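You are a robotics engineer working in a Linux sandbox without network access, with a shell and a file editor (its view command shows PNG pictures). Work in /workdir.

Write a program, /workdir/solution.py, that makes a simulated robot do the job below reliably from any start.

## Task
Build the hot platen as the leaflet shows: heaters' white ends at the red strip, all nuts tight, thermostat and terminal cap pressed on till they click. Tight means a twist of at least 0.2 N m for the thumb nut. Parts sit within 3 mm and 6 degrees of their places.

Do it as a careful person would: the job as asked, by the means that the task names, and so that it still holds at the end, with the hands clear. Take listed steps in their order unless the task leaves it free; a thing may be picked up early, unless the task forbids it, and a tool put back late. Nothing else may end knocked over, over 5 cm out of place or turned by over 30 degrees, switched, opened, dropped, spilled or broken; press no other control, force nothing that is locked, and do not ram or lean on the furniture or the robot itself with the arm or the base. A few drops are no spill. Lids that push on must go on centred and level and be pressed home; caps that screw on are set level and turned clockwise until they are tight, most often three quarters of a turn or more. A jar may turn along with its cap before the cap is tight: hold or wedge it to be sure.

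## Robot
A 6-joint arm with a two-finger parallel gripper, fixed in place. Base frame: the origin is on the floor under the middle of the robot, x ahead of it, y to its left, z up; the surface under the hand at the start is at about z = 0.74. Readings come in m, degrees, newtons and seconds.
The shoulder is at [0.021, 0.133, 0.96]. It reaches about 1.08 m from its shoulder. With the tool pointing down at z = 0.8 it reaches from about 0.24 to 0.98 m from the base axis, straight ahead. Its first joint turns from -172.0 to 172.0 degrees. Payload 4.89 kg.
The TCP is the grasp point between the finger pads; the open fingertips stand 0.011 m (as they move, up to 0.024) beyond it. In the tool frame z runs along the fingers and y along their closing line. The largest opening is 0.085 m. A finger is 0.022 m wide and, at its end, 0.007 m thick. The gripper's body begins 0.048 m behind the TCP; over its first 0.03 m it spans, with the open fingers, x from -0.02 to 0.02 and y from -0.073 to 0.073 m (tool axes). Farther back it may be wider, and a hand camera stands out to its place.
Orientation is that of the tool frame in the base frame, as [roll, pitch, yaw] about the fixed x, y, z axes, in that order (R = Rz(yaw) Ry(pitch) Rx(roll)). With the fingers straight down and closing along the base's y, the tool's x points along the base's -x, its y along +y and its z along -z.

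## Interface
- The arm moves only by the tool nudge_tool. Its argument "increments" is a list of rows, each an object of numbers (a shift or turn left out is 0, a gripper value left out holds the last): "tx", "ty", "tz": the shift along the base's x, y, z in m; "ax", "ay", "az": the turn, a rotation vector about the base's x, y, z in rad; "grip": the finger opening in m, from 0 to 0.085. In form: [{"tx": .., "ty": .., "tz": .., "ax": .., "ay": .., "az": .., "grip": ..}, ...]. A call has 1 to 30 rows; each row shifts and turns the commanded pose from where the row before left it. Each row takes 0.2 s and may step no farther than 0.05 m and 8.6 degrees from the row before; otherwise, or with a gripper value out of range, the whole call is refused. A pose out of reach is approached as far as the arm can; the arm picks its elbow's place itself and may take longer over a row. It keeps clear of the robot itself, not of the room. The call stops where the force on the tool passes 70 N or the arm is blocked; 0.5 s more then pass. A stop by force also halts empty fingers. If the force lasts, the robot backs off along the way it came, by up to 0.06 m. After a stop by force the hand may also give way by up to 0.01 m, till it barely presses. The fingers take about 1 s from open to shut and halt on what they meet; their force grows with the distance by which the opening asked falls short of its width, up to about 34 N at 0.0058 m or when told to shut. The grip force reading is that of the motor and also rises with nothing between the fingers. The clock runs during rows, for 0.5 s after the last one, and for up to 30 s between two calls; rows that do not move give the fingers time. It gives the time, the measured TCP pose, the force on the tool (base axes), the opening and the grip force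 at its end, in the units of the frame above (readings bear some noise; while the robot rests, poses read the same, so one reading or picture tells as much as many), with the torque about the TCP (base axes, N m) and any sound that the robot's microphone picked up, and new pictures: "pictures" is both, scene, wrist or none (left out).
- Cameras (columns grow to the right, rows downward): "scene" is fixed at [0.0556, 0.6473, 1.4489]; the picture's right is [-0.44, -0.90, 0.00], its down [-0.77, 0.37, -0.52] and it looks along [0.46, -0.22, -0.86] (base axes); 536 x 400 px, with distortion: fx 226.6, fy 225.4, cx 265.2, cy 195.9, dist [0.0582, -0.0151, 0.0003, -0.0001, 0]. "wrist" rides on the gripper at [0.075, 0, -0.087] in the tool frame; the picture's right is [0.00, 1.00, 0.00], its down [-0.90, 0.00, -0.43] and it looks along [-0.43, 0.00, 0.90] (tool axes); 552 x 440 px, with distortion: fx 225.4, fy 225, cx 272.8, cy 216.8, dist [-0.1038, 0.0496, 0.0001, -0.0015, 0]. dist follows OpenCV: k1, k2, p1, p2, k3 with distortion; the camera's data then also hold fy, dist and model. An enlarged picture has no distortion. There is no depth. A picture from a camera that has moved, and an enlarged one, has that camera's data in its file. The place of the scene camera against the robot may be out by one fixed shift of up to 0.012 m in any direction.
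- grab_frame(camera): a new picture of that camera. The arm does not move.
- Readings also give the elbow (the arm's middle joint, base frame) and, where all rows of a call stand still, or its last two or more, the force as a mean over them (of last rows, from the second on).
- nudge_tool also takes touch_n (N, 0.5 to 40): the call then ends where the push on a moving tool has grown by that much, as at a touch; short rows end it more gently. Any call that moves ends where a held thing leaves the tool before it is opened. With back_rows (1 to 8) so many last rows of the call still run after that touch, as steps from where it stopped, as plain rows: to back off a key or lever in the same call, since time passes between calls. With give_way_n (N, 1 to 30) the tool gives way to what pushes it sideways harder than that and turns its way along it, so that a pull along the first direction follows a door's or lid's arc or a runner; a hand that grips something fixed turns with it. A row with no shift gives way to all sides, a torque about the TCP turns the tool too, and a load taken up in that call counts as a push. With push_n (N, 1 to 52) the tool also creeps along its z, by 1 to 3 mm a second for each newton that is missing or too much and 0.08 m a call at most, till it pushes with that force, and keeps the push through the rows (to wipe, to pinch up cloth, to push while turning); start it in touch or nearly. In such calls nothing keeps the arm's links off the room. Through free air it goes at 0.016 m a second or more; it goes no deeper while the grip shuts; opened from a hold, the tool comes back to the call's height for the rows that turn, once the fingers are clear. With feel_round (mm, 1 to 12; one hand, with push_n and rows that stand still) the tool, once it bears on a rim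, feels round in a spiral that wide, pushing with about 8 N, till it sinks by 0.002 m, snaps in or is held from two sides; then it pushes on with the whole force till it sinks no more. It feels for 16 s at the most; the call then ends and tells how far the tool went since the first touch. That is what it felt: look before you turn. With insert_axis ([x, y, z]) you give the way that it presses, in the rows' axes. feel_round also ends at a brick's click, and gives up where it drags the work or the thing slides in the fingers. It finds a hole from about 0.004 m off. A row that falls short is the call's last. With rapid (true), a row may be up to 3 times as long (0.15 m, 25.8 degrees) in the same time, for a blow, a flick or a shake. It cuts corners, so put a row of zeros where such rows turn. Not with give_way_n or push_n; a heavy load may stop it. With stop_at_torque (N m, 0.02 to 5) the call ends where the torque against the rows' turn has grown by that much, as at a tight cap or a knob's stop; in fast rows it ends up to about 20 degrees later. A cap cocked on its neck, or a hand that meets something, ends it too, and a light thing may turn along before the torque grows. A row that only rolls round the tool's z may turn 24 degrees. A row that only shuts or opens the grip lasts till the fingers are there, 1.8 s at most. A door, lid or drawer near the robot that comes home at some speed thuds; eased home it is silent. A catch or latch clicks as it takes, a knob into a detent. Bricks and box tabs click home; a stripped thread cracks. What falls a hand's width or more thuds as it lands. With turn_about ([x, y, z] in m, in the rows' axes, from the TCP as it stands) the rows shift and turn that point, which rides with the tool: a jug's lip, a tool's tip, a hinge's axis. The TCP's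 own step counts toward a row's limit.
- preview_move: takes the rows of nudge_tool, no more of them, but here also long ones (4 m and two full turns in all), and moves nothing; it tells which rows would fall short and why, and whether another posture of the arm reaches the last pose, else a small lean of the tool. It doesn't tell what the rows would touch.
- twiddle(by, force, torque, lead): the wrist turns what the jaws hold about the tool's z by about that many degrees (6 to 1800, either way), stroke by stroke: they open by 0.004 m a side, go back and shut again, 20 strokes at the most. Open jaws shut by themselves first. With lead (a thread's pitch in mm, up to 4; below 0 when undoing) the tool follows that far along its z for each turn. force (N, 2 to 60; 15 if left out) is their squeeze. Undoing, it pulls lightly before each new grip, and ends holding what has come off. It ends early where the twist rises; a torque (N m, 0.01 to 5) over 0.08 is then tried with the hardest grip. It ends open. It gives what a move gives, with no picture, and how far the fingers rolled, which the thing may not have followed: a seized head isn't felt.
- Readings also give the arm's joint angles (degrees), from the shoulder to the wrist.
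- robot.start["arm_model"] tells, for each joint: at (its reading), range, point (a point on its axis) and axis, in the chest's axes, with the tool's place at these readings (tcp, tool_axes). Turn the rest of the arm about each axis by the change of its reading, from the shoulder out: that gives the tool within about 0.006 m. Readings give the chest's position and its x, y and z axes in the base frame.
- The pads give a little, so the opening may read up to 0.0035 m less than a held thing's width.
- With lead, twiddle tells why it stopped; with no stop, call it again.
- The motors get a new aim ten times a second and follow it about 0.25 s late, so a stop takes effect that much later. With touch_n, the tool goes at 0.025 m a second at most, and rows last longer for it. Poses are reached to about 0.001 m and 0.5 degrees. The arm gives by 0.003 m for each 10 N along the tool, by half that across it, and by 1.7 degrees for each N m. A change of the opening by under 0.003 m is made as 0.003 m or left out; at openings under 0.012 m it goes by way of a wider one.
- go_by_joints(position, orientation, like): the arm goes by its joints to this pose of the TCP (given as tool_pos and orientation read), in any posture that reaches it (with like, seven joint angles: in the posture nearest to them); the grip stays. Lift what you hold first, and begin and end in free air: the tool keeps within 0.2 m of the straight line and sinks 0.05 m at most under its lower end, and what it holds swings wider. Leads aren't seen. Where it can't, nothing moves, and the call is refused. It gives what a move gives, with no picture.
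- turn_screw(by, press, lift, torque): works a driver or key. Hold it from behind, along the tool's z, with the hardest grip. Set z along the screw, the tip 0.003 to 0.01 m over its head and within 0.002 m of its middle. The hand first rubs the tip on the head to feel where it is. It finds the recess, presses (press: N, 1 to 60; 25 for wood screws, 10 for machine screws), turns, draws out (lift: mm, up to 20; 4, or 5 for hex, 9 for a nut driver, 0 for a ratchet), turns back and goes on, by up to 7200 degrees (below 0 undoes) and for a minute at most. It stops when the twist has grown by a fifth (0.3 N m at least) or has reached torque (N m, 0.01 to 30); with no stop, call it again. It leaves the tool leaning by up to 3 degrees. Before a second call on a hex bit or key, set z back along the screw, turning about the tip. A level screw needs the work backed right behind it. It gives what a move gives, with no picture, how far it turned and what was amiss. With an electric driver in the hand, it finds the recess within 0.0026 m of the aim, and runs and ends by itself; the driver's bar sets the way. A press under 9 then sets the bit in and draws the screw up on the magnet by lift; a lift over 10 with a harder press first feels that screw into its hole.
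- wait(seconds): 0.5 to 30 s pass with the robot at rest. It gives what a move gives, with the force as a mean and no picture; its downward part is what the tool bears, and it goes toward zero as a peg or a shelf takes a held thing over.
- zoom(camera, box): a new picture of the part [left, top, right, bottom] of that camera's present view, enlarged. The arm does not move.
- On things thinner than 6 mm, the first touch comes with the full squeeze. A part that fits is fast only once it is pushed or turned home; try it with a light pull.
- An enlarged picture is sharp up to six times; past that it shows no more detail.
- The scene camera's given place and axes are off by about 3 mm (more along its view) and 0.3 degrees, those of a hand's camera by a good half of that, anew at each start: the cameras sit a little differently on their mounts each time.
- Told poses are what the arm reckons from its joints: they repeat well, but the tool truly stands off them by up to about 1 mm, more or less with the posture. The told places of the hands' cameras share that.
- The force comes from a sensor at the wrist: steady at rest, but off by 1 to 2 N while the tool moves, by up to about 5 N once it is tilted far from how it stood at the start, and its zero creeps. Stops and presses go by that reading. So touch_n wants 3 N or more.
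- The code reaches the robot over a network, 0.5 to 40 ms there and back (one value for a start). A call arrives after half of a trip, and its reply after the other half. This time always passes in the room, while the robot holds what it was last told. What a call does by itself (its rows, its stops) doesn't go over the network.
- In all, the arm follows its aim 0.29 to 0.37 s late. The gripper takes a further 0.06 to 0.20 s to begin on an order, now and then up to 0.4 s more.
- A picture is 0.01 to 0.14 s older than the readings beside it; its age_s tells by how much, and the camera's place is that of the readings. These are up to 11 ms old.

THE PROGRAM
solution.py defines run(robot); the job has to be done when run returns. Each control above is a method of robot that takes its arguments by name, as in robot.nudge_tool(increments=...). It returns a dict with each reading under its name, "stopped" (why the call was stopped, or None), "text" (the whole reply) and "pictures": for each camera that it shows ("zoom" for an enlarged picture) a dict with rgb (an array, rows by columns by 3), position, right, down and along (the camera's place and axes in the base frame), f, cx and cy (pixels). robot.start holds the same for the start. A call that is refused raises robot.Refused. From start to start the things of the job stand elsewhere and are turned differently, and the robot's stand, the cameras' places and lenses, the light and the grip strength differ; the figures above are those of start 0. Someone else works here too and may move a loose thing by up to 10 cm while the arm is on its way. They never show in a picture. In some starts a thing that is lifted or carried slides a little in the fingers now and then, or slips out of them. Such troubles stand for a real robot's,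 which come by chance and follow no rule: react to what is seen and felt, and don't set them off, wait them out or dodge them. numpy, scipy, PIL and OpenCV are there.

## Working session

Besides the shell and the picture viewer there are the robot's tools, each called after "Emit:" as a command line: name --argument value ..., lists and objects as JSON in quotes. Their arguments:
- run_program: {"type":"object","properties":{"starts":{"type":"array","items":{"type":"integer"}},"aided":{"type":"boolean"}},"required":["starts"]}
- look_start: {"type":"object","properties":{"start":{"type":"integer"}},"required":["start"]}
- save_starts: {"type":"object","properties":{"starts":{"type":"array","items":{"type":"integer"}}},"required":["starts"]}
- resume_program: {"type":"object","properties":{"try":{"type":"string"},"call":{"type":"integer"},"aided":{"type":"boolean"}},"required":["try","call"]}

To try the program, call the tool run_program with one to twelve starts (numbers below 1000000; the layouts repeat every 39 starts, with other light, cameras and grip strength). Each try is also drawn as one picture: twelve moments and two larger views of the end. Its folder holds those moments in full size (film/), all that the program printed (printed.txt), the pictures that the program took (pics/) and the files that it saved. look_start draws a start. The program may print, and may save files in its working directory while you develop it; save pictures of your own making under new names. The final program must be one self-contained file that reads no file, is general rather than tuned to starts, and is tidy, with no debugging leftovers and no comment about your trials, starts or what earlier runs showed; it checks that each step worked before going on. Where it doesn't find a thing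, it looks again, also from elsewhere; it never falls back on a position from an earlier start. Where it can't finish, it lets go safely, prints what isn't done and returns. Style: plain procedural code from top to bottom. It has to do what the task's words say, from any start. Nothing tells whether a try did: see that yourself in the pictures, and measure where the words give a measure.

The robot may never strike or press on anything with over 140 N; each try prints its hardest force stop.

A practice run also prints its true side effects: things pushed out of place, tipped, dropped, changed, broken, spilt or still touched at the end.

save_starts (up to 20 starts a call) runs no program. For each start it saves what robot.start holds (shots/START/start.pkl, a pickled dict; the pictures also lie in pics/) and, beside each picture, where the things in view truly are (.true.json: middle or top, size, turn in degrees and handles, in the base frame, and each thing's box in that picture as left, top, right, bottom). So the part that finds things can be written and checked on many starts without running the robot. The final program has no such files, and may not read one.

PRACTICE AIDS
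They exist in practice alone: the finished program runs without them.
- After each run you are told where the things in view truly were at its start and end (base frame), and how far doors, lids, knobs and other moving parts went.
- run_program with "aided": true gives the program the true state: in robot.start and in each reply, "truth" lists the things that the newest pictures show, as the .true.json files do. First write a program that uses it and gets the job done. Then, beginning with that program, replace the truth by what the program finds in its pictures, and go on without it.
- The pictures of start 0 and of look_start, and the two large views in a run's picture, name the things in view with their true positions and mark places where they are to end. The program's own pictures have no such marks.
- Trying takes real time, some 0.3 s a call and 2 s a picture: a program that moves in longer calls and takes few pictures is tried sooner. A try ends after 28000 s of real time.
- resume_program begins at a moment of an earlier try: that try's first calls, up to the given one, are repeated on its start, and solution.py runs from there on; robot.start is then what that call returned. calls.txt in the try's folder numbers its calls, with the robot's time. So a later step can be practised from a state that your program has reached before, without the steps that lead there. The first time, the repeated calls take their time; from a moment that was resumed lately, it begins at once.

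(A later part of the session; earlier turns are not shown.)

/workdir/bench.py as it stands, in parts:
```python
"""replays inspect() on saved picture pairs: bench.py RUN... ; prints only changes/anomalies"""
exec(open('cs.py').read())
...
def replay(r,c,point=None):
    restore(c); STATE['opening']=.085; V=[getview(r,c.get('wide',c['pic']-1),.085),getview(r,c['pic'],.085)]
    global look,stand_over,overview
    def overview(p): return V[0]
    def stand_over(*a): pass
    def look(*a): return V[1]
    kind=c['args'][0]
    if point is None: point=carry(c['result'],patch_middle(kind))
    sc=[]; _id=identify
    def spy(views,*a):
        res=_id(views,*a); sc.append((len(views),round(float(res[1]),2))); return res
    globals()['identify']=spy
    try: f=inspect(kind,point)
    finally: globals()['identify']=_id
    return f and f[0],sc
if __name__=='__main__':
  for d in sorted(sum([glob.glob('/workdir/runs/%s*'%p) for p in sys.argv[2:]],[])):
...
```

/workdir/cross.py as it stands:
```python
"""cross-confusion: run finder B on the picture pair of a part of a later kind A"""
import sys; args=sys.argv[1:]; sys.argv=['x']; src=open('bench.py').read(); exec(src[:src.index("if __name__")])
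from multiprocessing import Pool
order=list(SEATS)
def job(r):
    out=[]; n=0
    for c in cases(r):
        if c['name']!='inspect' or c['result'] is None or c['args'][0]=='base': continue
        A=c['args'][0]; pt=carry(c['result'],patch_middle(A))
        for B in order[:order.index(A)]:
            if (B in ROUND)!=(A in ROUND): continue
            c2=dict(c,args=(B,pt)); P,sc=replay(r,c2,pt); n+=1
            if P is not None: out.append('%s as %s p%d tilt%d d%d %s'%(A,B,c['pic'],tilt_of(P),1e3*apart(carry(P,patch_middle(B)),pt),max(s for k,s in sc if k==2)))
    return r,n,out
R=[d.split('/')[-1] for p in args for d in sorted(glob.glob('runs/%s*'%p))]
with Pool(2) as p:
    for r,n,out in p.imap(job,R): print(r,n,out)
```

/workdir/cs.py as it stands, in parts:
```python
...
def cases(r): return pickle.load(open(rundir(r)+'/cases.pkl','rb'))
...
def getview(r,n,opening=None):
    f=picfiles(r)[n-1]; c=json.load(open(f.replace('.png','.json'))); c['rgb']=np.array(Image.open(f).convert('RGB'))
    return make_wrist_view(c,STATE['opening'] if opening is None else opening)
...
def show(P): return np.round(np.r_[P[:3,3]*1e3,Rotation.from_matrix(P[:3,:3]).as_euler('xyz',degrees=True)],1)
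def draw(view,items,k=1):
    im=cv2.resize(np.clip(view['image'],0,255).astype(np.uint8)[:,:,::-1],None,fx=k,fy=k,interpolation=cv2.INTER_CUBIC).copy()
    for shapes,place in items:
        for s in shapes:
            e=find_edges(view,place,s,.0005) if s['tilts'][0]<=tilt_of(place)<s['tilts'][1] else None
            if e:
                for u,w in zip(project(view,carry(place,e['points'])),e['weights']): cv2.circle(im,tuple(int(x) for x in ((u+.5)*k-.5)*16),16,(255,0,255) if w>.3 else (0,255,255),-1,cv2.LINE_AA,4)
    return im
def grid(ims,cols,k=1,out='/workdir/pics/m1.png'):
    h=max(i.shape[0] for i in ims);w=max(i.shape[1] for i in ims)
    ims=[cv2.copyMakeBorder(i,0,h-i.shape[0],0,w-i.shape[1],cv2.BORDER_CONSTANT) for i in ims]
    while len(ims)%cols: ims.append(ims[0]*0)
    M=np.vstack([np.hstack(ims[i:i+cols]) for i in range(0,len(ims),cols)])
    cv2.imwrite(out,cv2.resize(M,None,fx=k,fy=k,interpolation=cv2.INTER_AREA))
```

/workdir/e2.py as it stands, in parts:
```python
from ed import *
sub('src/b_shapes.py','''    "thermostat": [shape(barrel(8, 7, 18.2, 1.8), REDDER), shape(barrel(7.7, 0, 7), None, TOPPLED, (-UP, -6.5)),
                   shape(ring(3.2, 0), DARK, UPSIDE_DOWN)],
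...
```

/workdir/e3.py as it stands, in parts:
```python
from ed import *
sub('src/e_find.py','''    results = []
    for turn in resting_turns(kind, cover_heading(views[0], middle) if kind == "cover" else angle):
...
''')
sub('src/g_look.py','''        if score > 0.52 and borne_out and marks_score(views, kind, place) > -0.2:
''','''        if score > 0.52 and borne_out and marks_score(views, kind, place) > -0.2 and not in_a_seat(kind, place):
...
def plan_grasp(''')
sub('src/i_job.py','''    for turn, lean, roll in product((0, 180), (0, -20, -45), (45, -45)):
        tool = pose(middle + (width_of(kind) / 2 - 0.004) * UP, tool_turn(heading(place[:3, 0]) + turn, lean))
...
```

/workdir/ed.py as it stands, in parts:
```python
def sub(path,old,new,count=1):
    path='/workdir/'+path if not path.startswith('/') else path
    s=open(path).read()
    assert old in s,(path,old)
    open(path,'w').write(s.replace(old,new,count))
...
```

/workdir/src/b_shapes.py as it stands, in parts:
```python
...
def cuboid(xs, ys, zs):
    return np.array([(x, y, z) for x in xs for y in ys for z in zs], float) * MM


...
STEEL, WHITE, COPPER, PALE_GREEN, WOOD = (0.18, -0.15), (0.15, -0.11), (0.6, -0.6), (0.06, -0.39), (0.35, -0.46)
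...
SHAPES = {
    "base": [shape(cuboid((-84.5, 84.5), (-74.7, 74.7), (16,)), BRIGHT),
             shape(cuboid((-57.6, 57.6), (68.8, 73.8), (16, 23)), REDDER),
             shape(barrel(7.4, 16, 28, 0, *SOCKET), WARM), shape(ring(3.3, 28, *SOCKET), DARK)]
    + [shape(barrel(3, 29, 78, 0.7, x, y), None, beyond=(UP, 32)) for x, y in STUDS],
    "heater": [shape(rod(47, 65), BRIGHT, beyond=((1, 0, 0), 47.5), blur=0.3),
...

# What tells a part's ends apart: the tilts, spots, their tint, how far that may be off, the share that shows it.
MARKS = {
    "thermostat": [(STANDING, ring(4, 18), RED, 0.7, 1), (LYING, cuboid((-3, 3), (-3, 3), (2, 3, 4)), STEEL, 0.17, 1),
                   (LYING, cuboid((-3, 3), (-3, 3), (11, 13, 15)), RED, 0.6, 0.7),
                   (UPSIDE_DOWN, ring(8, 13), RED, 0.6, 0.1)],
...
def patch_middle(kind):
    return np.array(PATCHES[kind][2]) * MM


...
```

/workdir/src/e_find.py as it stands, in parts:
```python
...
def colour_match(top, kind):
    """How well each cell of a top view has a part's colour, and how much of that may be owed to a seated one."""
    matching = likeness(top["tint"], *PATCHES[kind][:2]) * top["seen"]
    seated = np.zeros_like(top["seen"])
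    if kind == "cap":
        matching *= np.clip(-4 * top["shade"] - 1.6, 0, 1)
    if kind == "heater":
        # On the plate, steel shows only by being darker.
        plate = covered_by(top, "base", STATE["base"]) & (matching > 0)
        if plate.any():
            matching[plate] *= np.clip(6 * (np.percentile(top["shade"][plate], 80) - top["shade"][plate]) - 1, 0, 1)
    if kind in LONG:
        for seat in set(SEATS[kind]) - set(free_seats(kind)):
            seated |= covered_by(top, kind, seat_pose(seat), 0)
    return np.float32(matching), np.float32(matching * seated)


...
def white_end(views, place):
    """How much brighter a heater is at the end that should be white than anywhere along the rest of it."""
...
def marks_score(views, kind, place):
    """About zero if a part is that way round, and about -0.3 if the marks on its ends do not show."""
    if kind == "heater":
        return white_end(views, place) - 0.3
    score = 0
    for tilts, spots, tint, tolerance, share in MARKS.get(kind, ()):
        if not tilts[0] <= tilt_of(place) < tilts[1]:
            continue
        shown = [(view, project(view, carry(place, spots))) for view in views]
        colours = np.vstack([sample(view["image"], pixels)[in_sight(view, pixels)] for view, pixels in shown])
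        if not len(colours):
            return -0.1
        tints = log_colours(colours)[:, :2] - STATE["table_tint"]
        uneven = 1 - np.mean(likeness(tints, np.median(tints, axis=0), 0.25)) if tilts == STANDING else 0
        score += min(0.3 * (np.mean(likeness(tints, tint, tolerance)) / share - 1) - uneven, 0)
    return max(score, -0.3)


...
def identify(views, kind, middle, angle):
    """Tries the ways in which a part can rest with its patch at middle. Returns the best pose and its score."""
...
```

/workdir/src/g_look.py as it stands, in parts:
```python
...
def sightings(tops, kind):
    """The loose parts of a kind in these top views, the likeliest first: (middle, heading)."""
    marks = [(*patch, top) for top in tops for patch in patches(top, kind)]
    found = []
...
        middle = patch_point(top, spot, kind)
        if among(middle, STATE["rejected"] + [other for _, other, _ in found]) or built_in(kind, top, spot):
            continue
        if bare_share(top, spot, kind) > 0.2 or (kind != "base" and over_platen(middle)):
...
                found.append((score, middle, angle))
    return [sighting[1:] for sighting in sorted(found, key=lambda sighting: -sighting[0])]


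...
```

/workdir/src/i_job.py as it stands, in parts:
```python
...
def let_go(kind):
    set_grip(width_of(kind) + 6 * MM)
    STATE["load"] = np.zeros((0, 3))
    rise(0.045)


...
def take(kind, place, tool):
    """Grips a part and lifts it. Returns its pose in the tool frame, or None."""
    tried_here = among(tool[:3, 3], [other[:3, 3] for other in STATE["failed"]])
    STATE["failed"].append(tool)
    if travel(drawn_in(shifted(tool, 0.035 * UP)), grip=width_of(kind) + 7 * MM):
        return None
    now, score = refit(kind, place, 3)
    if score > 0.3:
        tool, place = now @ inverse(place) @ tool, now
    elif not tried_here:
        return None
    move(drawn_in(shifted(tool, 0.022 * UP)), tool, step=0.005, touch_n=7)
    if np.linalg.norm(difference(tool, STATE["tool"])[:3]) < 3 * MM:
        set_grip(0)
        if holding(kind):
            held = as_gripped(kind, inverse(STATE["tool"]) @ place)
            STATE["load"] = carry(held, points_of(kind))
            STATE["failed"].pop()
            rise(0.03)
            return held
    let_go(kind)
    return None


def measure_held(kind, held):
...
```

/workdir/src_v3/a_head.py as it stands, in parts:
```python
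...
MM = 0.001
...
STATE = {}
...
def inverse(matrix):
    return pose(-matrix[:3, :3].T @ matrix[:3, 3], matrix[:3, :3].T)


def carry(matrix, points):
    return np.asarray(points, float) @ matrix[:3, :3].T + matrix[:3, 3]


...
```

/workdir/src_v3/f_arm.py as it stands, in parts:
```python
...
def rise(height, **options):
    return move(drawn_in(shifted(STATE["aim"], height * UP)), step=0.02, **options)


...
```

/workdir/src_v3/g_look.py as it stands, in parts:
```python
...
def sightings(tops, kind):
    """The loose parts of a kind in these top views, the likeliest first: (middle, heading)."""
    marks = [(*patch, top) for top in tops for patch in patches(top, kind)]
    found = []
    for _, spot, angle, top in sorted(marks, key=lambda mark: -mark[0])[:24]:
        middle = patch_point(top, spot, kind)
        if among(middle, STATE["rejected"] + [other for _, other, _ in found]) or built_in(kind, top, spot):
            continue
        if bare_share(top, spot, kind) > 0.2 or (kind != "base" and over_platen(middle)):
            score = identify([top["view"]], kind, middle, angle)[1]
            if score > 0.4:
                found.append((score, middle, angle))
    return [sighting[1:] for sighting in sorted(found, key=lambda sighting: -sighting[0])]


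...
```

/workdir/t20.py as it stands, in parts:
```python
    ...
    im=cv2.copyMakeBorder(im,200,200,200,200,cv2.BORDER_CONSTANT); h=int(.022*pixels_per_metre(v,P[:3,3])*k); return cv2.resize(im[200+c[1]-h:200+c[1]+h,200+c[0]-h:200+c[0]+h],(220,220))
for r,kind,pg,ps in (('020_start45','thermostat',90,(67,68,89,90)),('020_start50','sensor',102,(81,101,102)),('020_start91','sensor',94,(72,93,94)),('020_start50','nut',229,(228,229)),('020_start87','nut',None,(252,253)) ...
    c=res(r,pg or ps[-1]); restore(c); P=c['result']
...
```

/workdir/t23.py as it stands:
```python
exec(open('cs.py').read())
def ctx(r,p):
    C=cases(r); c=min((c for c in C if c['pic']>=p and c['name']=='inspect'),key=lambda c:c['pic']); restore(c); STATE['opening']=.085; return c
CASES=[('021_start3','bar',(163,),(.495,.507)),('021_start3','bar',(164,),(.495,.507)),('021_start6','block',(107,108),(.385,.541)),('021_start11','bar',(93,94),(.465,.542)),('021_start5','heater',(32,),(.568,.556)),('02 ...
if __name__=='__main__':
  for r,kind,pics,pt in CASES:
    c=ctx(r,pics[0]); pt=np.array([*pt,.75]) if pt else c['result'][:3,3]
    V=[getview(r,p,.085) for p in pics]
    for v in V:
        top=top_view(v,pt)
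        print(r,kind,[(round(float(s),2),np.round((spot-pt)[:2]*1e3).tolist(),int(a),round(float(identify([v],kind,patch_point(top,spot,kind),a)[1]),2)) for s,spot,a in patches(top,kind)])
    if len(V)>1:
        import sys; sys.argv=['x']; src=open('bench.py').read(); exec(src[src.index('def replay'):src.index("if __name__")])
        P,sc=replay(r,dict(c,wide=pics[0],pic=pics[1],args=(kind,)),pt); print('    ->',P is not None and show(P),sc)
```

```bash
cd /workdir && python - <<'EOF'
from ed import *
sub('bench.py',"V=[getview(r,c['pic']-1,.085)","V=[getview(r,c.get('wide',c['pic']-1),.085)")
sub('t23.py',"dict(c,pic=pics[1],","dict(c,wide=pics[0],pic=pics[1],")
sub('src/g_look.py','''    for _, spot, angle, top in sorted(marks, key=lambda mark: -mark[0])[:24]:''','''    for strength, spot, angle, top in sorted(marks, key=lambda mark: -mark[0])[:24]:''')
sub('src/g_look.py','''            score = identify([top["view"]], kind, middle, angle)[1]
            if score > 0.4:
''','''            score = identify([top["view"]], kind, middle, angle)[1] + 0.3 * strength
            if score > 0.56:
''')
EOF
python t23.py | tail -1 | cut -c1-260
cat > t26.py <<'EOF'
import sys; sys.argv=['x']; src=open('bench.py').read(); exec(src[:src.index("if __name__")])
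ims=[]
for r,p in (('019_start6',90),('019_start13',68),('020_start50',124)):
    c=[c for c in cases(r) if c['name']=='inspect' and c['pic']==p][0]; pt=carry(c['result'],patch_middle(c['args'][0]))
    P,sc=replay(r,dict(c,args=('heater',pt)),pt); print(r,P is not None and show(inverse(STATE['base'])@P),sc)
    if P is not None: ims.append(draw(getview(r,p-1,.085),[(SHAPES['heater'],P)]))
r='020_start18'; c=[c for c in cases(r) if c['name']=='inspect' and c['pic']==91][0]; P,sc=replay(r,c); print(P is not None and show(P),sc)
grid(ims,3,.8)
EOF
python t26.py
```

```text
    -> [ 721.5  559.9  758.3 -179.9    0.5    0. ] [(1, 0.56), (1, 0.54), (1, 0.56), (1, 0.77), (2, 0.37), (2, 0.97)]
019_start6 [-460.5 -223.2    4.2    0.    -0.5  179.8] [(1, -0.0), (1, 0.71), (1, 0.22), (1, 0.11), (1, 0.14), (1, 0.17), (1, 0.66), (1, 0.47), (1, 0.31), (1, 0.12), (2, 0.61)]
019_start13 [-407.2 -222.3    3.9    0.    -1.3  179.3] [(1, 0.13), (1, 0.34), (1, 0.65), (1, 0.06), (1, 0.64), (1, 0.24), (1, 0.43), (1, 0.06), (2, 0.68)]
020_start50 [-362.1 -226.1    6.6   -0.1   -1.5  179.6] [(1, 0.32), (1, 0.25), (1, 0.7), (1, 0.48), (1, 0.29), (1, 0.7), (2, 0.67)]
[375.8 514.7 746.3  -0.6  88.8  61.5] [(1, 0.4), (2, 0.81), (2, 0.74)]
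```

View /workdir/pics/m1.png

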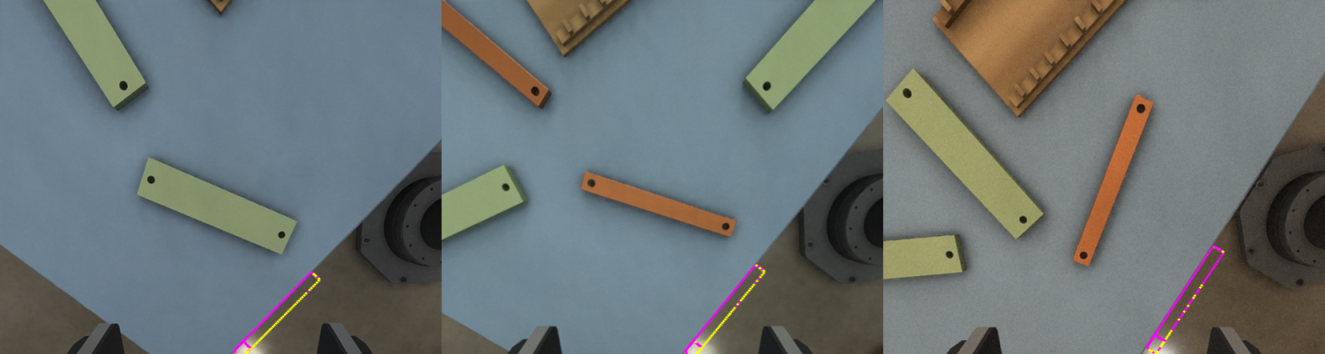

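```bash
cd /workdir && python - <<'EOF'
from ed import *
sub('src/b_shapes.py','''MARKS = {
''','''MARKS = {
    "heater": [((0, 181), cuboid(range(-60, 45, 4), (-2, 2), (3,)), STEEL, 0.17, 0.7)],
''')
sub('src/b_shapes.py',"# What tells a part's ends apart: the tilts,","# What bears out a part and tells its ends apart: tilts,")
sub('src/e_find.py','''    if kind == "heater":
        return white_end(views, place) - 0.3
    score = 0
''','''    score = 0
''')
sub('src/e_find.py','''    return max(score, -0.3)
''','''    return max(score, -0.3) + (white_end(views, place) - 0.3 if kind == "heater" else 0)
''')
EOF
python t26.py | cut -c1-200; python t23.py | grep heater | cut -c1-120
(OMP_NUM_THREADS=1 python bench.py "kind=='heater'" 019_start0 019_start8 019_start17 019_start2 020_start45 020_start58 021_start9 021_start3 > b1.txt &  OMP_NUM_THREADS=1 python bench.py "kind=='heater'" 019_start11 019_start16 020_start50 020_start91 020_start96 020_start18 020_start87 021_start1 021_start10 021_start7 > b2.txt; wait); cat b1.txt b2.txt | python -c "
import sys,re
for l in sys.stdin:
    s=re.findall(r':(\d\.\d+)/(\d\.\d+)',l); print(l.split()[0],len(s),min(a for a,b in s),min(b for a,b in s),re.findall(r'\S+ (?:LOST.*?\]|TURN\d+|ERR\S+)',l))"
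```

```text
019_start6 [-460.5 -223.2    4.2    0.    -0.5  179.8] [(1, -0.0), (1, 0.71), (1, 0.22), (1, 0.11), (1, 0.14), (1, 0.17), (1, 0.66), (1, 0.47), (1, 0.31), (1, 0.12), (2, 0.61)]
019_start13 [-407.2 -222.3    3.9    0.    -1.3  179.3] [(1, 0.13), (1, 0.34), (1, 0.65), (1, 0.06), (1, 0.64), (1, 0.24), (1, 0.43), (1, 0.06), (2, 0.68)]
020_start50 [-362.1 -226.1    6.6   -0.1   -1.5  179.6] [(1, 0.32), (1, 0.25), (1, 0.7), (1, 0.48), (1, 0.29), (1, 0.7), (2, 0.67)]
[375.8 514.7 746.3  -0.6  88.8  61.5] [(1, 0.4), (2, 0.81), (2, 0.74)]
021_start5 heater [(0.69, [-10.0, -18.0], 24, 1.05), (0.32, [26.0, 26.0], 132, 0.13)]
021_start9 heater [(0.87, [2.0, 0.0], 44, 0.95), (0.42, [-58.0, -62.0], 48, -0.07), (0.37, [-50.0, -16.0], 44, 0.31), (0
start0 6 0.80 0.74 []
start17 4 0.79 0.81 []
start2 6 0.72 0.67 []
start8 25 0.77 0.88 ['he68:1.08/0.95 ERR2.1', 'p136 LOST [(1, 0.7), (1, 0.48), (2, 0.44), (2, 0.44), (2, 0.46)]']
start45 6 0.87 0.84 []
start58 8 0.73 0.79 []
start3 5 0.80 0.82 []
start9 7 0.84 0.80 []
start11 5 0.81 0.83 []
start16 4 0.88 0.84 []
start18 10 0.90 0.86 []
start50 4 0.80 0.83 []
start87 4 0.81 0.81 []
start91 4 1.00 0.90 []
start96 4 0.88 0.88 []
start1 14 0.87 0.79 []
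start10 4 0.79 0.82 []
start10 4 0.79 0.82 []
start11 4 0.81 0.86 []
start12 5 0.78 0.80 []
start16 8 0.79 0.74 []
start7 4 0.84 0.82 []
```

```bash
cd /workdir && python - <<'EOF'
from ed import *
sub('src/b_shapes.py','''    "heater": [((0, 181), cuboid(range(-60, 45, 4), (-2, 2), (3,)), STEEL, 0.17, 0.7)],
''','')
sub('src/e_find.py','''    score = 0
    for tilts''','''    if kind == "heater":
        return white_end(views, place) - 0.3
    score = 0
    for tilts''')
sub('src/e_find.py','''    return max(score, -0.3) + (white_end(views, place) - 0.3 if kind == "heater" else 0)
''','''    return max(score, -0.3)
''')
sub('src/i_job.py','''            rise(0.03)
            return held
    let_go(kind)
''','''            rise(0.03)
            return held
        if tried_here and STATE["opening"] < 3 * MM:
            STATE["rejected"].append(carry(place, patch_middle(kind)))
    let_go(kind)
''')
EOF
./build.sh dev drop modeB
```

```text
1759 solution.py
```

Emit:
run_program --starts '[8,12,1,5,9,2,6,10,3,7,11]' --aided true

```text
start 8: the program ran to its end; ended at 1592 s after 1062 calls; force stops 0; side effects: none; picture: runs/022_start8/film.png
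truly, at the start (base frame, m): cartridge heater middle [0.419, 0.809, 0.746], turned -49.0 degrees; cartridge heater middle [0.435, 0.707, 0.758], turned -63.0 degrees; cartridge heater middle [0.452, 0.675, 0.758], turned -63.0 degrees; cartridge heater middle [0.468, 0.643, 0.758], turned -63.0 degrees; heat sensor middle [0.712, 0.492, 0.754], turned -167.0 degrees; copper clamp bar middle [0.381, 0.429, 0.745], turned 123.0 degrees; insulating block middle [0.271, 0.918, 0.746], turned 53.0 degrees; copper clamp bar middle [0.296, 0.588, 0.745], turned -165.0 degrees; insulating block middle [0.305, 0.796, 0.746], turned -100.0 degrees; platen cover middle [0.884, 0.331, 0.767], turned -180.0 degrees; white spacer middle [0.556, 0.281, 0.747], turned -30.0 degrees; white spacer middle [0.573, 0.206, 0.747], turned -172.0 degrees; white spacer middle [0.396, 0.575, 0.747], turned -24.0 degrees; white spacer middle [0.596, 0.378, 0.747], turned -86.0 degrees; safety thermostat middle [0.676, 0.553, 0.749], turned -53.0 degrees; terminal cap middle [0.76, 0.166, 0.749], turned 52.0 degrees
truly, at the end (base frame, m): platen cover middle [0.53, 0.489, 0.808], turned -45.0 degrees; terminal cap middle [0.569, 0.527, 0.822], turned 143.0 degrees; thumb nut middle [0.441, 0.502, 0.821], turned -90.0 degrees; thumb nut middle [0.543, 0.4, 0.821], turned 27.0 degrees; thumb nut middle [0.515, 0.575, 0.821], turned 46.0 degrees; thumb nut middle [0.617, 0.473, 0.821], turned 178.0 degrees; heater plate middle [0.529, 0.488, 0.78], turned -45.0 degrees; sensor stand middle [0.597, 0.612, 0.75], turned -45.0 degrees; leaflet middle [0.743, 0.717, 0.873], turned -51.0 degrees; heater stand middle [0.444, 0.691, 0.749], turned -63.0 degrees
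The platen is built.

start 12: the program ran to its end; ended at 4158 s after 2030 calls; force stops 0; side effects: none; picture: runs/022_start12/film.png
truly, at the start (base frame, m): cartridge heater middle [0.421, 0.722, 0.758], turned 132.0 degrees; cartridge heater middle [0.345, 0.769, 0.758], turned -70.0 degrees; cartridge heater middle [0.484, 0.683, 0.758], turned -47.0 degrees; cartridge heater middle [0.509, 0.656, 0.758], turned -47.0 degrees; heat sensor middle [0.738, 0.506, 0.754], turned -131.0 degrees; copper clamp bar middle [0.407, 0.407, 0.745], turned 149.0 degrees; insulating block middle [0.323, 0.759, 0.746], turned 49.0 degrees; copper clamp bar middle [0.325, 0.591, 0.745], turned 107.0 degrees; insulating block middle [0.235, 0.799, 0.746], turned 48.0 degrees; platen cover middle [0.888, 0.317, 0.767], turned 166.0 degrees; white spacer middle [0.62, 0.673, 0.747], turned 86.0 degrees; white spacer middle [0.587, 0.378, 0.747], turned 171.0 degrees; white spacer middle [0.635, 0.285, 0.747], turned 128.0 degrees; white spacer middle [0.762, 0.16, 0.747], turned 61.0 degrees; safety thermostat middle [0.675, 0.514, 0.749], turned -3.0 degrees; terminal cap middle [0.71, 0.238, 0.749], turned -95.0 degrees
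truly, at the end (base frame, m): platen cover middle [0.531, 0.491, 0.808], turned -45.0 degrees; terminal cap middle [0.761, 0.203, 0.749], turned -68.0 degrees; thumb nut middle [0.443, 0.504, 0.821], turned -88.0 degrees; thumb nut middle [0.545, 0.402, 0.821], turned 153.0 degrees; thumb nut middle [0.517, 0.578, 0.821], turned 6.0 degrees; thumb nut middle [0.619, 0.476, 0.821], turned -27.0 degrees; heater plate middle [0.531, 0.49, 0.78], turned -45.0 degrees; sensor stand middle [0.595, 0.613, 0.75], turned -44.0 degrees; heater stand middle [0.475, 0.696, 0.749], turned -51.0 degrees; leaflet middle [0.698, 0.799, 0.873], turned -43.0 degrees
Not done: cap (1)

start 1: the program ran to its end; ended at 1657 s after 1062 calls; force stops 0; side effects: none; picture: runs/022_start1/film.png
truly, at the start (base frame, m): cartridge heater middle [0.463, 0.704, 0.75], turned -179.0 degrees; cartridge heater middle [0.483, 0.616, 0.758], turned -53.0 degrees; cartridge heater middle [0.504, 0.587, 0.758], turned -53.0 degrees; cartridge heater middle [0.526, 0.558, 0.758], turned -53.0 degrees; heat sensor middle [0.457, 0.433, 0.754], turned 39.0 degrees; copper clamp bar middle [0.387, 0.52, 0.745], turned -39.0 degrees; insulating block middle [0.387, 0.683, 0.746], turned 41.0 degrees; copper clamp bar middle [0.391, 0.388, 0.745], turned 119.0 degrees; insulating block middle [0.378, 0.872, 0.746], turned 175.0 degrees; platen cover middle [0.918, 0.156, 0.767], turned 75.0 degrees; white spacer middle [0.781, 0.286, 0.747], turned 84.0 degrees; white spacer middle [0.769, 0.441, 0.747], turned -165.0 degrees; white spacer middle [0.626, 0.646, 0.747], turned -113.0 degrees; white spacer middle [0.726, 0.277, 0.747], turned 42.0 degrees; safety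 thermostat middle [0.767, 0.507, 0.749], turned -173.0 degrees; terminal cap middle [0.641, 0.125, 0.749], turned 9.0 degrees
truly, at the end (base frame, m): platen cover middle [0.598, 0.423, 0.809], turned -46.0 degrees; terminal cap middle [0.638, 0.462, 0.822], turned 4.0 degrees; thumb nut middle [0.51, 0.439, 0.821], turned -60.0 degrees; thumb nut middle [0.61, 0.336, 0.821], turned -29.0 degrees; thumb nut middle [0.584, 0.512, 0.821], turned 8.0 degrees; thumb nut middle [0.685, 0.408, 0.821], turned -169.0 degrees; heater plate middle [0.597, 0.424, 0.78], turned -46.0 degrees; sensor stand middle [0.668, 0.541, 0.75], turned -45.0 degrees; heater stand middle [0.495, 0.603, 0.749], turned -54.0 degrees; leaflet middle [0.842, 0.675, 0.873], turned -47.0 degrees
The platen is built.

start 5: the program ran to its end; ended at 858 s after 590 calls; force stops 0; side effects: none; picture: runs/022_start5/film.png
truly, at the start (base frame, m): cartridge heater middle [0.449, 0.779, 0.758], turned -43.0 degrees; cartridge heater middle [0.476, 0.755, 0.758], turned -43.0 degrees; cartridge heater middle [0.502, 0.731, 0.758], turned -43.0 degrees; copper clamp bar middle [0.209, 0.735, 0.745], turned -78.0 degrees; insulating block middle [0.333, 0.858, 0.746], turned 31.0 degrees; copper clamp bar middle [0.377, 0.661, 0.745], turned -74.0 degrees; insulating block middle [0.297, 0.918, 0.746], turned 31.0 degrees; platen cover middle [0.852, 0.384, 0.767], turned -38.0 degrees; white spacer middle [0.346, 0.478, 0.747], turned -21.0 degrees; white spacer middle [0.485, 0.359, 0.747], turned -82.0 degrees; white spacer middle [0.644, 0.334, 0.747], turned 56.0 degrees; white spacer middle [0.604, 0.763, 0.747], turned -18.0 degrees; terminal cap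 middle [0.679, 0.396, 0.749], turned -36.0 degrees; thumb nut middle [0.458, 0.472, 0.747], turned 46.0 degrees; thumb nut middle [0.505, 0.424, 0.747], turned 176.0 degrees; thumb nut middle [0.577, 0.405, 0.747], turned -72.0 degrees
truly, at the end (base frame, m): cartridge heater middle [0.543, 0.547, 0.762], turned -45.0 degrees; cartridge heater middle [0.565, 0.526, 0.762], turned -45.0 degrees; cartridge heater middle [0.517, 0.57, 0.762], turned -45.0 degrees; cartridge heater middle [0.496, 0.592, 0.762], turned -45.0 degrees; heat sensor middle [0.516, 0.544, 0.771], turned -49.0 degrees; insulating block middle [0.494, 0.522, 0.785], turned -45.0 degrees; insulating block middle [0.567, 0.595, 0.785], turned -45.0 degrees; platen cover middle [0.852, 0.384, 0.767], turned -38.0 degrees; white spacer middle [0.516, 0.646, 0.798], turned -158.0 degrees; white spacer middle [0.618, 0.545, 0.798], turned -66.0 degrees; white spacer middle [0.545, 0.471, 0.798], turned -5.0 degrees; white spacer middle [0.573, 0.499, 0.763], turned -157.0 degrees; safety thermostat middle [0.544, 0.573, 0.775], turned -16.0 degrees; terminal cap middle [0.679, 0.396, 0.749], turned -36.0 degrees; thumb nut middle [0.458, 0.472, 0.747], turned 46.0 degrees; thumb nut middle [0.505, 0.424, 0.747], turned 176.0 degrees
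Not done: spacer (1), cover (1), nut (4), cap (1)

start 9: the program ran to its end; ended at 1245 s after 781 calls; force stops 0; side effects: none; picture: runs/022_start9/film.png
truly, at the start (base frame, m): cartridge heater middle [0.266, 0.736, 0.746], turned 151.0 degrees; cartridge heater middle [0.456, 0.704, 0.758], turned -41.0 degrees; cartridge heater middle [0.483, 0.68, 0.758], turned -41.0 degrees; cartridge heater middle [0.51, 0.657, 0.758], turned -41.0 degrees; heat sensor middle [0.741, 0.525, 0.754], turned -48.0 degrees; copper clamp bar middle [0.466, 0.836, 0.745], turned 141.0 degrees; insulating block middle [0.264, 0.541, 0.746], turned 157.0 degrees; copper clamp bar middle [0.321, 0.721, 0.745], turned -137.0 degrees; insulating block middle [0.197, 0.752, 0.746], turned -152.0 degrees; platen cover middle [0.862, 0.253, 0.767], turned 45.0 degrees; white spacer middle [0.415, 0.579, 0.747], turned -34.0 degrees; white spacer middle [0.7, 0.42, 0.747], turned 103.0 degrees; white spacer middle [0.716, 0.579, 0.747], turned -119.0 degrees; white spacer middle [0.676, 0.535, 0.747], turned -161.0 degrees; safety thermostat middle [0.666, 0.586, 0.749], turned -16.0 degrees; terminal cap middle [0.647, 0.121, 0.749], turned -147.0 degrees
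truly, at the end (base frame, m): platen cover middle [0.531, 0.489, 0.808], turned -45.0 degrees; terminal cap middle [0.57, 0.528, 0.822], turned -115.0 degrees; thumb nut middle [0.618, 0.475, 0.821], turned -87.0 degrees; thumb nut middle [0.516, 0.577, 0.821], turned 125.0 degrees; thumb nut middle [0.443, 0.503, 0.821], turned -42.0 degrees; thumb nut middle [0.545, 0.401, 0.821], turned -3.0 degrees; heater plate middle [0.53, 0.489, 0.78], turned -45.0 degrees; sensor stand middle [0.597, 0.612, 0.75], turned -45.0 degrees; heater stand middle [0.467, 0.696, 0.749], turned -42.0 degrees; leaflet middle [0.85, 0.677, 0.873], turned -46.0 degrees
The platen is built.

start 2: the program ran to its end; ended at 729 s after 475 calls; force stops 0; side effects: none; picture: runs/022_start2/film.png
truly, at the start (base frame, m): cartridge heater middle [0.345, 0.748, 0.757], turned -71.0 degrees; cartridge heater middle [0.414, 0.683, 0.758], turned -47.0 degrees; cartridge heater middle [0.439, 0.657, 0.758], turned -47.0 degrees; cartridge heater middle [0.478, 0.565, 0.746], turned 135.0 degrees; heat sensor middle [0.801, 0.473, 0.754], turned 162.0 degrees; copper clamp bar middle [0.334, 0.505, 0.745], turned 149.0 degrees; insulating block middle [0.315, 0.758, 0.746], turned 43.0 degrees; copper clamp bar middle [0.33, 0.604, 0.745], turned -52.0 degrees; insulating block middle [0.163, 0.805, 0.746], turned -162.0 degrees; platen cover middle [0.819, 0.236, 0.767], turned -41.0 degrees; white spacer middle [0.556, 0.723, 0.747], turned -8.0 degrees; white spacer middle [0.418, 0.397, 0.747], turned -76.0 degrees; white spacer middle [0.618, 0.253, 0.747], turned -97.0 degrees; white spacer middle [0.642, 0.388, 0.747], turned 47.0 degrees; safety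 thermostat middle [0.72, 0.486, 0.749], turned 69.0 degrees; terminal cap middle [0.676, 0.189, 0.749], turned -50.0 degrees
truly, at the end (base frame, m): cartridge heater middle [0.495, 0.521, 0.762], turned -45.0 degrees; cartridge heater middle [0.564, 0.454, 0.762], turned -45.0 degrees; cartridge heater middle [0.543, 0.476, 0.762], turned -45.0 degrees; cartridge heater middle [0.518, 0.5, 0.762], turned -45.0 degrees; heat sensor middle [0.801, 0.473, 0.754], turned 162.0 degrees; copper clamp bar middle [0.334, 0.505, 0.745], turned 149.0 degrees; insulating block middle [0.315, 0.758, 0.746], turned 43.0 degrees; copper clamp bar middle [0.33, 0.604, 0.745], turned -52.0 degrees; insulating block middle [0.163, 0.805, 0.746], turned -162.0 degrees; platen cover middle [0.819, 0.236, 0.767], turned -41.0 degrees; white spacer middle [0.556, 0.723, 0.747], turned -8.0 degrees; white spacer middle [0.418, 0.397, 0.747], turned -76.0 degrees; white spacer middle [0.618, 0.253, 0.747], turned -97.0 degrees; white spacer middle [0.642, 0.388, 0.747], turned 47.0 degrees; safety thermostat middle [0.585, 0.551, 0.749], turned -40.0 degrees; terminal cap middle [0.676, 0.189, 0.749], turned -50.0 degrees
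Not done: thermostat (1), sensor (1), bar (2), block (2), spacer (4), cover (1), nut (4), cap (1)

start 6: the program ran to its end; ended at 1161 s after 707 calls; force stops 0; side effects: none; picture: runs/022_start6/film.png
truly, at the start (base frame, m): cartridge heater middle [0.33, 0.845, 0.758], turned 155.0 degrees; cartridge heater middle [0.35, 0.688, 0.758], turned -46.0 degrees; cartridge heater middle [0.375, 0.662, 0.758], turned -46.0 degrees; cartridge heater middle [0.4, 0.636, 0.758], turned -46.0 degrees; heat sensor middle [0.577, 0.571, 0.754], turned 166.0 degrees; copper clamp bar middle [0.266, 0.617, 0.745], turned -45.0 degrees; insulating block middle [0.282, 0.826, 0.746], turned 28.0 degrees; copper clamp bar middle [0.221, 0.519, 0.745], turned -74.0 degrees; insulating block middle [0.105, 0.713, 0.746], turned 64.0 degrees; platen cover middle [0.797, 0.329, 0.767], turned -100.0 degrees; white spacer middle [0.576, 0.395, 0.747], turned 50.0 degrees; white spacer middle [0.54, 0.55, 0.747], turned 47.0 degrees; white spacer middle [0.65, 0.273, 0.747], turned -41.0 degrees; white spacer middle [0.415, 0.389, 0.747], turned -63.0 degrees; safety thermostat middle [0.592, 0.636, 0.749], turned -130.0 degrees; terminal cap middle [0.575, 0.158, 0.749], turned 22.0 degrees
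truly, at the end (base frame, m): platen cover middle [0.46, 0.488, 0.808], turned -45.0 degrees; terminal cap middle [0.499, 0.526, 0.822], turned 66.0 degrees; thumb nut middle [0.446, 0.576, 0.821], turned 8.0 degrees; thumb nut middle [0.548, 0.474, 0.821], turned -150.0 degrees; thumb nut middle [0.372, 0.502, 0.821], turned -86.0 degrees; thumb nut middle [0.474, 0.4, 0.821], turned 146.0 degrees; heater plate middle [0.46, 0.488, 0.78], turned -45.0 degrees; sensor stand middle [0.529, 0.614, 0.75], turned -43.0 degrees; heater stand middle [0.362, 0.676, 0.749], turned -47.0 degrees; leaflet middle [0.677, 0.738, 0.873], turned -42.0 degrees
The platen is built.

start 10: the program ran to its end; ended at 500 s after 342 calls; force stops 0; side effects: none; picture: runs/022_start10/film.png
truly, at the start (base frame, m): cartridge heater middle [0.461, 0.751, 0.758], turned -44.0 degrees; cartridge heater middle [0.487, 0.726, 0.758], turned -44.0 degrees; cartridge heater middle [0.513, 0.701, 0.758], turned -44.0 degrees; cartridge heater middle [0.539, 0.676, 0.758], turned -44.0 degrees; heat sensor middle [0.714, 0.622, 0.754], turned 2.0 degrees; copper clamp bar middle [0.382, 0.549, 0.745], turned 25.0 degrees; insulating block middle [0.356, 0.782, 0.746], turned 46.0 degrees; copper clamp bar middle [0.453, 0.948, 0.745], turned -22.0 degrees; insulating block middle [0.213, 0.759, 0.746], turned 56.0 degrees; platen cover middle [0.927, 0.325, 0.767], turned -177.0 degrees; white spacer middle [0.736, 0.405, 0.747], turned -35.0 degrees; white spacer middle [0.766, 0.445, 0.747], turned 129.0 degrees; white spacer middle [0.453, 0.419, 0.747], turned 135.0 degrees; white spacer middle [0.745, 0.595, 0.747], turned -106.0 degrees; safety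 thermostat middle [0.794, 0.515, 0.749], turned 143.0 degrees; terminal cap middle [0.708, 0.245, 0.749], turned 6.0 degrees
truly, at the end (base frame, m): cartridge heater middle [0.6, 0.49, 0.762], turned -45.0 degrees; cartridge heater middle [0.578, 0.51, 0.762], turned -45.0 degrees; cartridge heater middle [0.553, 0.535, 0.762], turned -45.0 degrees; cartridge heater middle [0.532, 0.557, 0.762], turned -45.0 degrees; heat sensor middle [0.714, 0.622, 0.754], turned 2.0 degrees; copper clamp bar middle [0.382, 0.549, 0.745], turned 25.0 degrees; insulating block middle [0.356, 0.782, 0.746], turned 46.0 degrees; copper clamp bar middle [0.453, 0.948, 0.745], turned -22.0 degrees; insulating block middle [0.213, 0.759, 0.746], turned 56.0 degrees; platen cover middle [0.927, 0.325, 0.767], turned -177.0 degrees; white spacer middle [0.736, 0.405, 0.747], turned -35.0 degrees; white spacer middle [0.766, 0.445, 0.747], turned 129.0 degrees; white spacer middle [0.453, 0.419, 0.747], turned 135.0 degrees; white spacer middle [0.745, 0.595, 0.747], turned -106.0 degrees; safety thermostat middle [0.664, 0.527, 0.765], turned 127.0 degrees; terminal cap middle [0.708, 0.245, 0.749], turned 6.0 degrees
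Not done: thermostat (1), sensor (1), bar (2), block (2), spacer (4), cover (1), nut (4), cap (1)

start 3: the program ran to its end; ended at 832 s after 540 calls; force stops 0; side effects: none; picture: runs/022_start3/film.png
truly, at the start (base frame, m): cartridge heater middle [0.519, 0.8, 0.746], turned -158.0 degrees; cartridge heater middle [0.472, 0.649, 0.758], turned -43.0 degrees; cartridge heater middle [0.498, 0.624, 0.758], turned -43.0 degrees; cartridge heater middle [0.524, 0.599, 0.758], turned -43.0 degrees; heat sensor middle [0.754, 0.519, 0.754], turned -33.0 degrees; copper clamp bar middle [0.277, 0.557, 0.745], turned 40.0 degrees; insulating block middle [0.332, 0.421, 0.746], turned 129.0 degrees; copper clamp bar middle [0.303, 0.707, 0.745], turned -134.0 degrees; insulating block middle [0.221, 0.806, 0.746], turned -159.0 degrees; platen cover middle [0.875, 0.242, 0.767], turned 37.0 degrees; white spacer middle [0.506, 0.318, 0.747], turned 87.0 degrees; white spacer middle [0.613, 0.315, 0.747], turned 172.0 degrees; white spacer middle [0.422, 0.422, 0.747], turned -100.0 degrees; white spacer middle [0.608, 0.266, 0.747], turned 98.0 degrees; safety thermostat middle [0.71, 0.502, 0.749], turned 86.0 degrees; terminal cap middle [0.701, 0.225, 0.749], turned -60.0 degrees
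truly, at the end (base frame, m): cartridge heater middle [0.533, 0.487, 0.762], turned -45.0 degrees; cartridge heater middle [0.579, 0.44, 0.762], turned -45.0 degrees; cartridge heater middle [0.553, 0.465, 0.762], turned -45.0 degrees; heat sensor middle [0.533, 0.227, 0.747], turned -6.0 degrees; insulating block middle [0.602, 0.49, 0.785], turned 135.0 degrees; insulating block middle [0.529, 0.416, 0.785], turned 135.0 degrees; platen cover middle [0.655, 0.377, 0.803], turned -44.0 degrees; white spacer middle [0.479, 0.466, 0.798], turned -168.0 degrees; white spacer middle [0.552, 0.541, 0.798], turned 158.0 degrees; safety thermostat middle [0.58, 0.467, 0.775], turned 86.0 degrees; terminal cap middle [0.701, 0.225, 0.749], turned -60.0 degrees; thumb nut middle [0.565, 0.304, 0.747], turned -147.0 degrees; thumb nut middle [0.678, 0.273, 0.747], turned 2.0 degrees; thumb nut middle [0.757, 0.345, 0.747], turned 115.0 degrees; heater plate middle [0.566, 0.453, 0.78], turned -45.0 degrees; sensor stand middle [0.633, 0.577, 0.75], turned -45.0 degrees
Not done: cover (1), nut (4), cap (1)

start 7: the program ran to its end; ended at 846 s after 571 calls; force stops 0; side effects: none; picture: runs/022_start7/film.png
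truly, at the start (base frame, m): cartridge heater middle [0.283, 0.771, 0.746], turned -54.0 degrees; cartridge heater middle [0.396, 0.728, 0.758], turned -47.0 degrees; cartridge heater middle [0.421, 0.702, 0.758], turned -47.0 degrees; cartridge heater middle [0.486, 0.712, 0.757], turned -49.0 degrees; heat sensor middle [0.664, 0.496, 0.754], turned 61.0 degrees; copper clamp bar middle [0.308, 0.542, 0.745], turned -48.0 degrees; insulating block middle [0.146, 0.742, 0.746], turned -166.0 degrees; copper clamp bar middle [0.276, 0.652, 0.745], turned -45.0 degrees; insulating block middle [0.414, 0.9, 0.746], turned 96.0 degrees; platen cover middle [0.776, 0.275, 0.767], turned 59.0 degrees; white spacer middle [0.551, 0.404, 0.747], turned 37.0 degrees; white spacer middle [0.514, 0.667, 0.747], turned -15.0 degrees; white spacer middle [0.453, 0.414, 0.747], turned -19.0 degrees; white spacer middle [0.632, 0.536, 0.747], turned 62.0 degrees; safety thermostat middle [0.611, 0.611, 0.749], turned -71.0 degrees; terminal cap middle [0.544, 0.218, 0.749], turned -69.0 degrees
truly, at the end (base frame, m): cartridge heater middle [0.482, 0.535, 0.762], turned -45.0 degrees; cartridge heater middle [0.529, 0.488, 0.762], turned -45.0 degrees; cartridge heater middle [0.507, 0.51, 0.762], turned -45.0 degrees; cartridge heater middle [0.461, 0.557, 0.762], turned -45.0 degrees; heat sensor middle [0.481, 0.509, 0.771], turned 77.0 degrees; insulating block middle [0.459, 0.487, 0.785], turned 135.0 degrees; insulating block middle [0.533, 0.56, 0.785], turned 135.0 degrees; platen cover middle [0.776, 0.275, 0.767], turned 59.0 degrees; white spacer middle [0.481, 0.611, 0.798], turned 97.0 degrees; white spacer middle [0.518, 0.501, 0.763], turned 113.0 degrees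; white spacer middle [0.51, 0.436, 0.798], turned -79.0 degrees; white spacer middle [0.583, 0.509, 0.798], turned 46.0 degrees; safety thermostat middle [0.509, 0.537, 0.775], turned -72.0 degrees; terminal cap middle [0.544, 0.218, 0.749], turned -69.0 degrees; thumb nut middle [0.558, 0.349, 0.747], turned 66.0 degrees; thumb nut middle [0.668, 0.403, 0.747], turned -31.0 degrees
Not done: spacer (1), cover (1), nut (4), cap (1)

start 11: the program ran to its end; ended at 886 s after 597 calls; force stops 0; side effects: none; picture: runs/022_start11/film.png
truly, at the start (base frame, m): cartridge heater middle [0.337, 0.757, 0.758], turned -4.0 degrees; cartridge heater middle [0.405, 0.663, 0.758], turned -64.0 degrees; cartridge heater middle [0.421, 0.631, 0.758], turned -64.0 degrees; cartridge heater middle [0.437, 0.599, 0.758], turned -64.0 degrees; heat sensor middle [0.432, 0.445, 0.754], turned -48.0 degrees; copper clamp bar middle [0.348, 0.462, 0.745], turned 132.0 degrees; insulating block middle [0.309, 0.752, 0.746], turned -155.0 degrees; copper clamp bar middle [0.183, 0.679, 0.745], turned 142.0 degrees; insulating block middle [0.245, 0.876, 0.746], turned 79.0 degrees; platen cover middle [0.788, 0.201, 0.767], turned 46.0 degrees; white spacer middle [0.562, 0.312, 0.747], turned -174.0 degrees; white spacer middle [0.68, 0.413, 0.747], turned -58.0 degrees; safety thermostat middle [0.671, 0.567, 0.749], turned -29.0 degrees; terminal cap middle [0.587, 0.267, 0.749], turned -66.0 degrees; thumb nut middle [0.443, 0.359, 0.747], turned -66.0 degrees; thumb nut middle [0.521, 0.347, 0.747], turned -36.0 degrees
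truly, at the end (base frame, m): cartridge heater middle [0.542, 0.474, 0.762], turned -45.0 degrees; cartridge heater middle [0.517, 0.499, 0.762], turned -45.0 degrees; cartridge heater middle [0.564, 0.454, 0.762], turned -45.0 degrees; cartridge heater middle [0.495, 0.521, 0.762], turned -45.0 degrees; heat sensor middle [0.529, 0.483, 0.762], turned 167.0 degrees; insulating block middle [0.567, 0.525, 0.785], turned 135.0 degrees; insulating block middle [0.494, 0.451, 0.785], turned -45.0 degrees; platen cover middle [0.788, 0.201, 0.767], turned 46.0 degrees; white spacer middle [0.516, 0.575, 0.798], turned 176.0 degrees; white spacer middle [0.51, 0.513, 0.763], turned 145.0 degrees; white spacer middle [0.544, 0.4, 0.798], turned -116.0 degrees; white spacer middle [0.618, 0.474, 0.798], turned -57.0 degrees; safety thermostat middle [0.544, 0.502, 0.775], turned -29.0 degrees; terminal cap middle [0.587, 0.267, 0.749], turned -66.0 degrees; thumb nut middle [0.443, 0.359, 0.747], turned -66.0 degrees; thumb nut middle [0.521, 0.347, 0.747], turned -36.0 degrees
Not done: spacer (1), cover (1), nut (4), cap (1)
```

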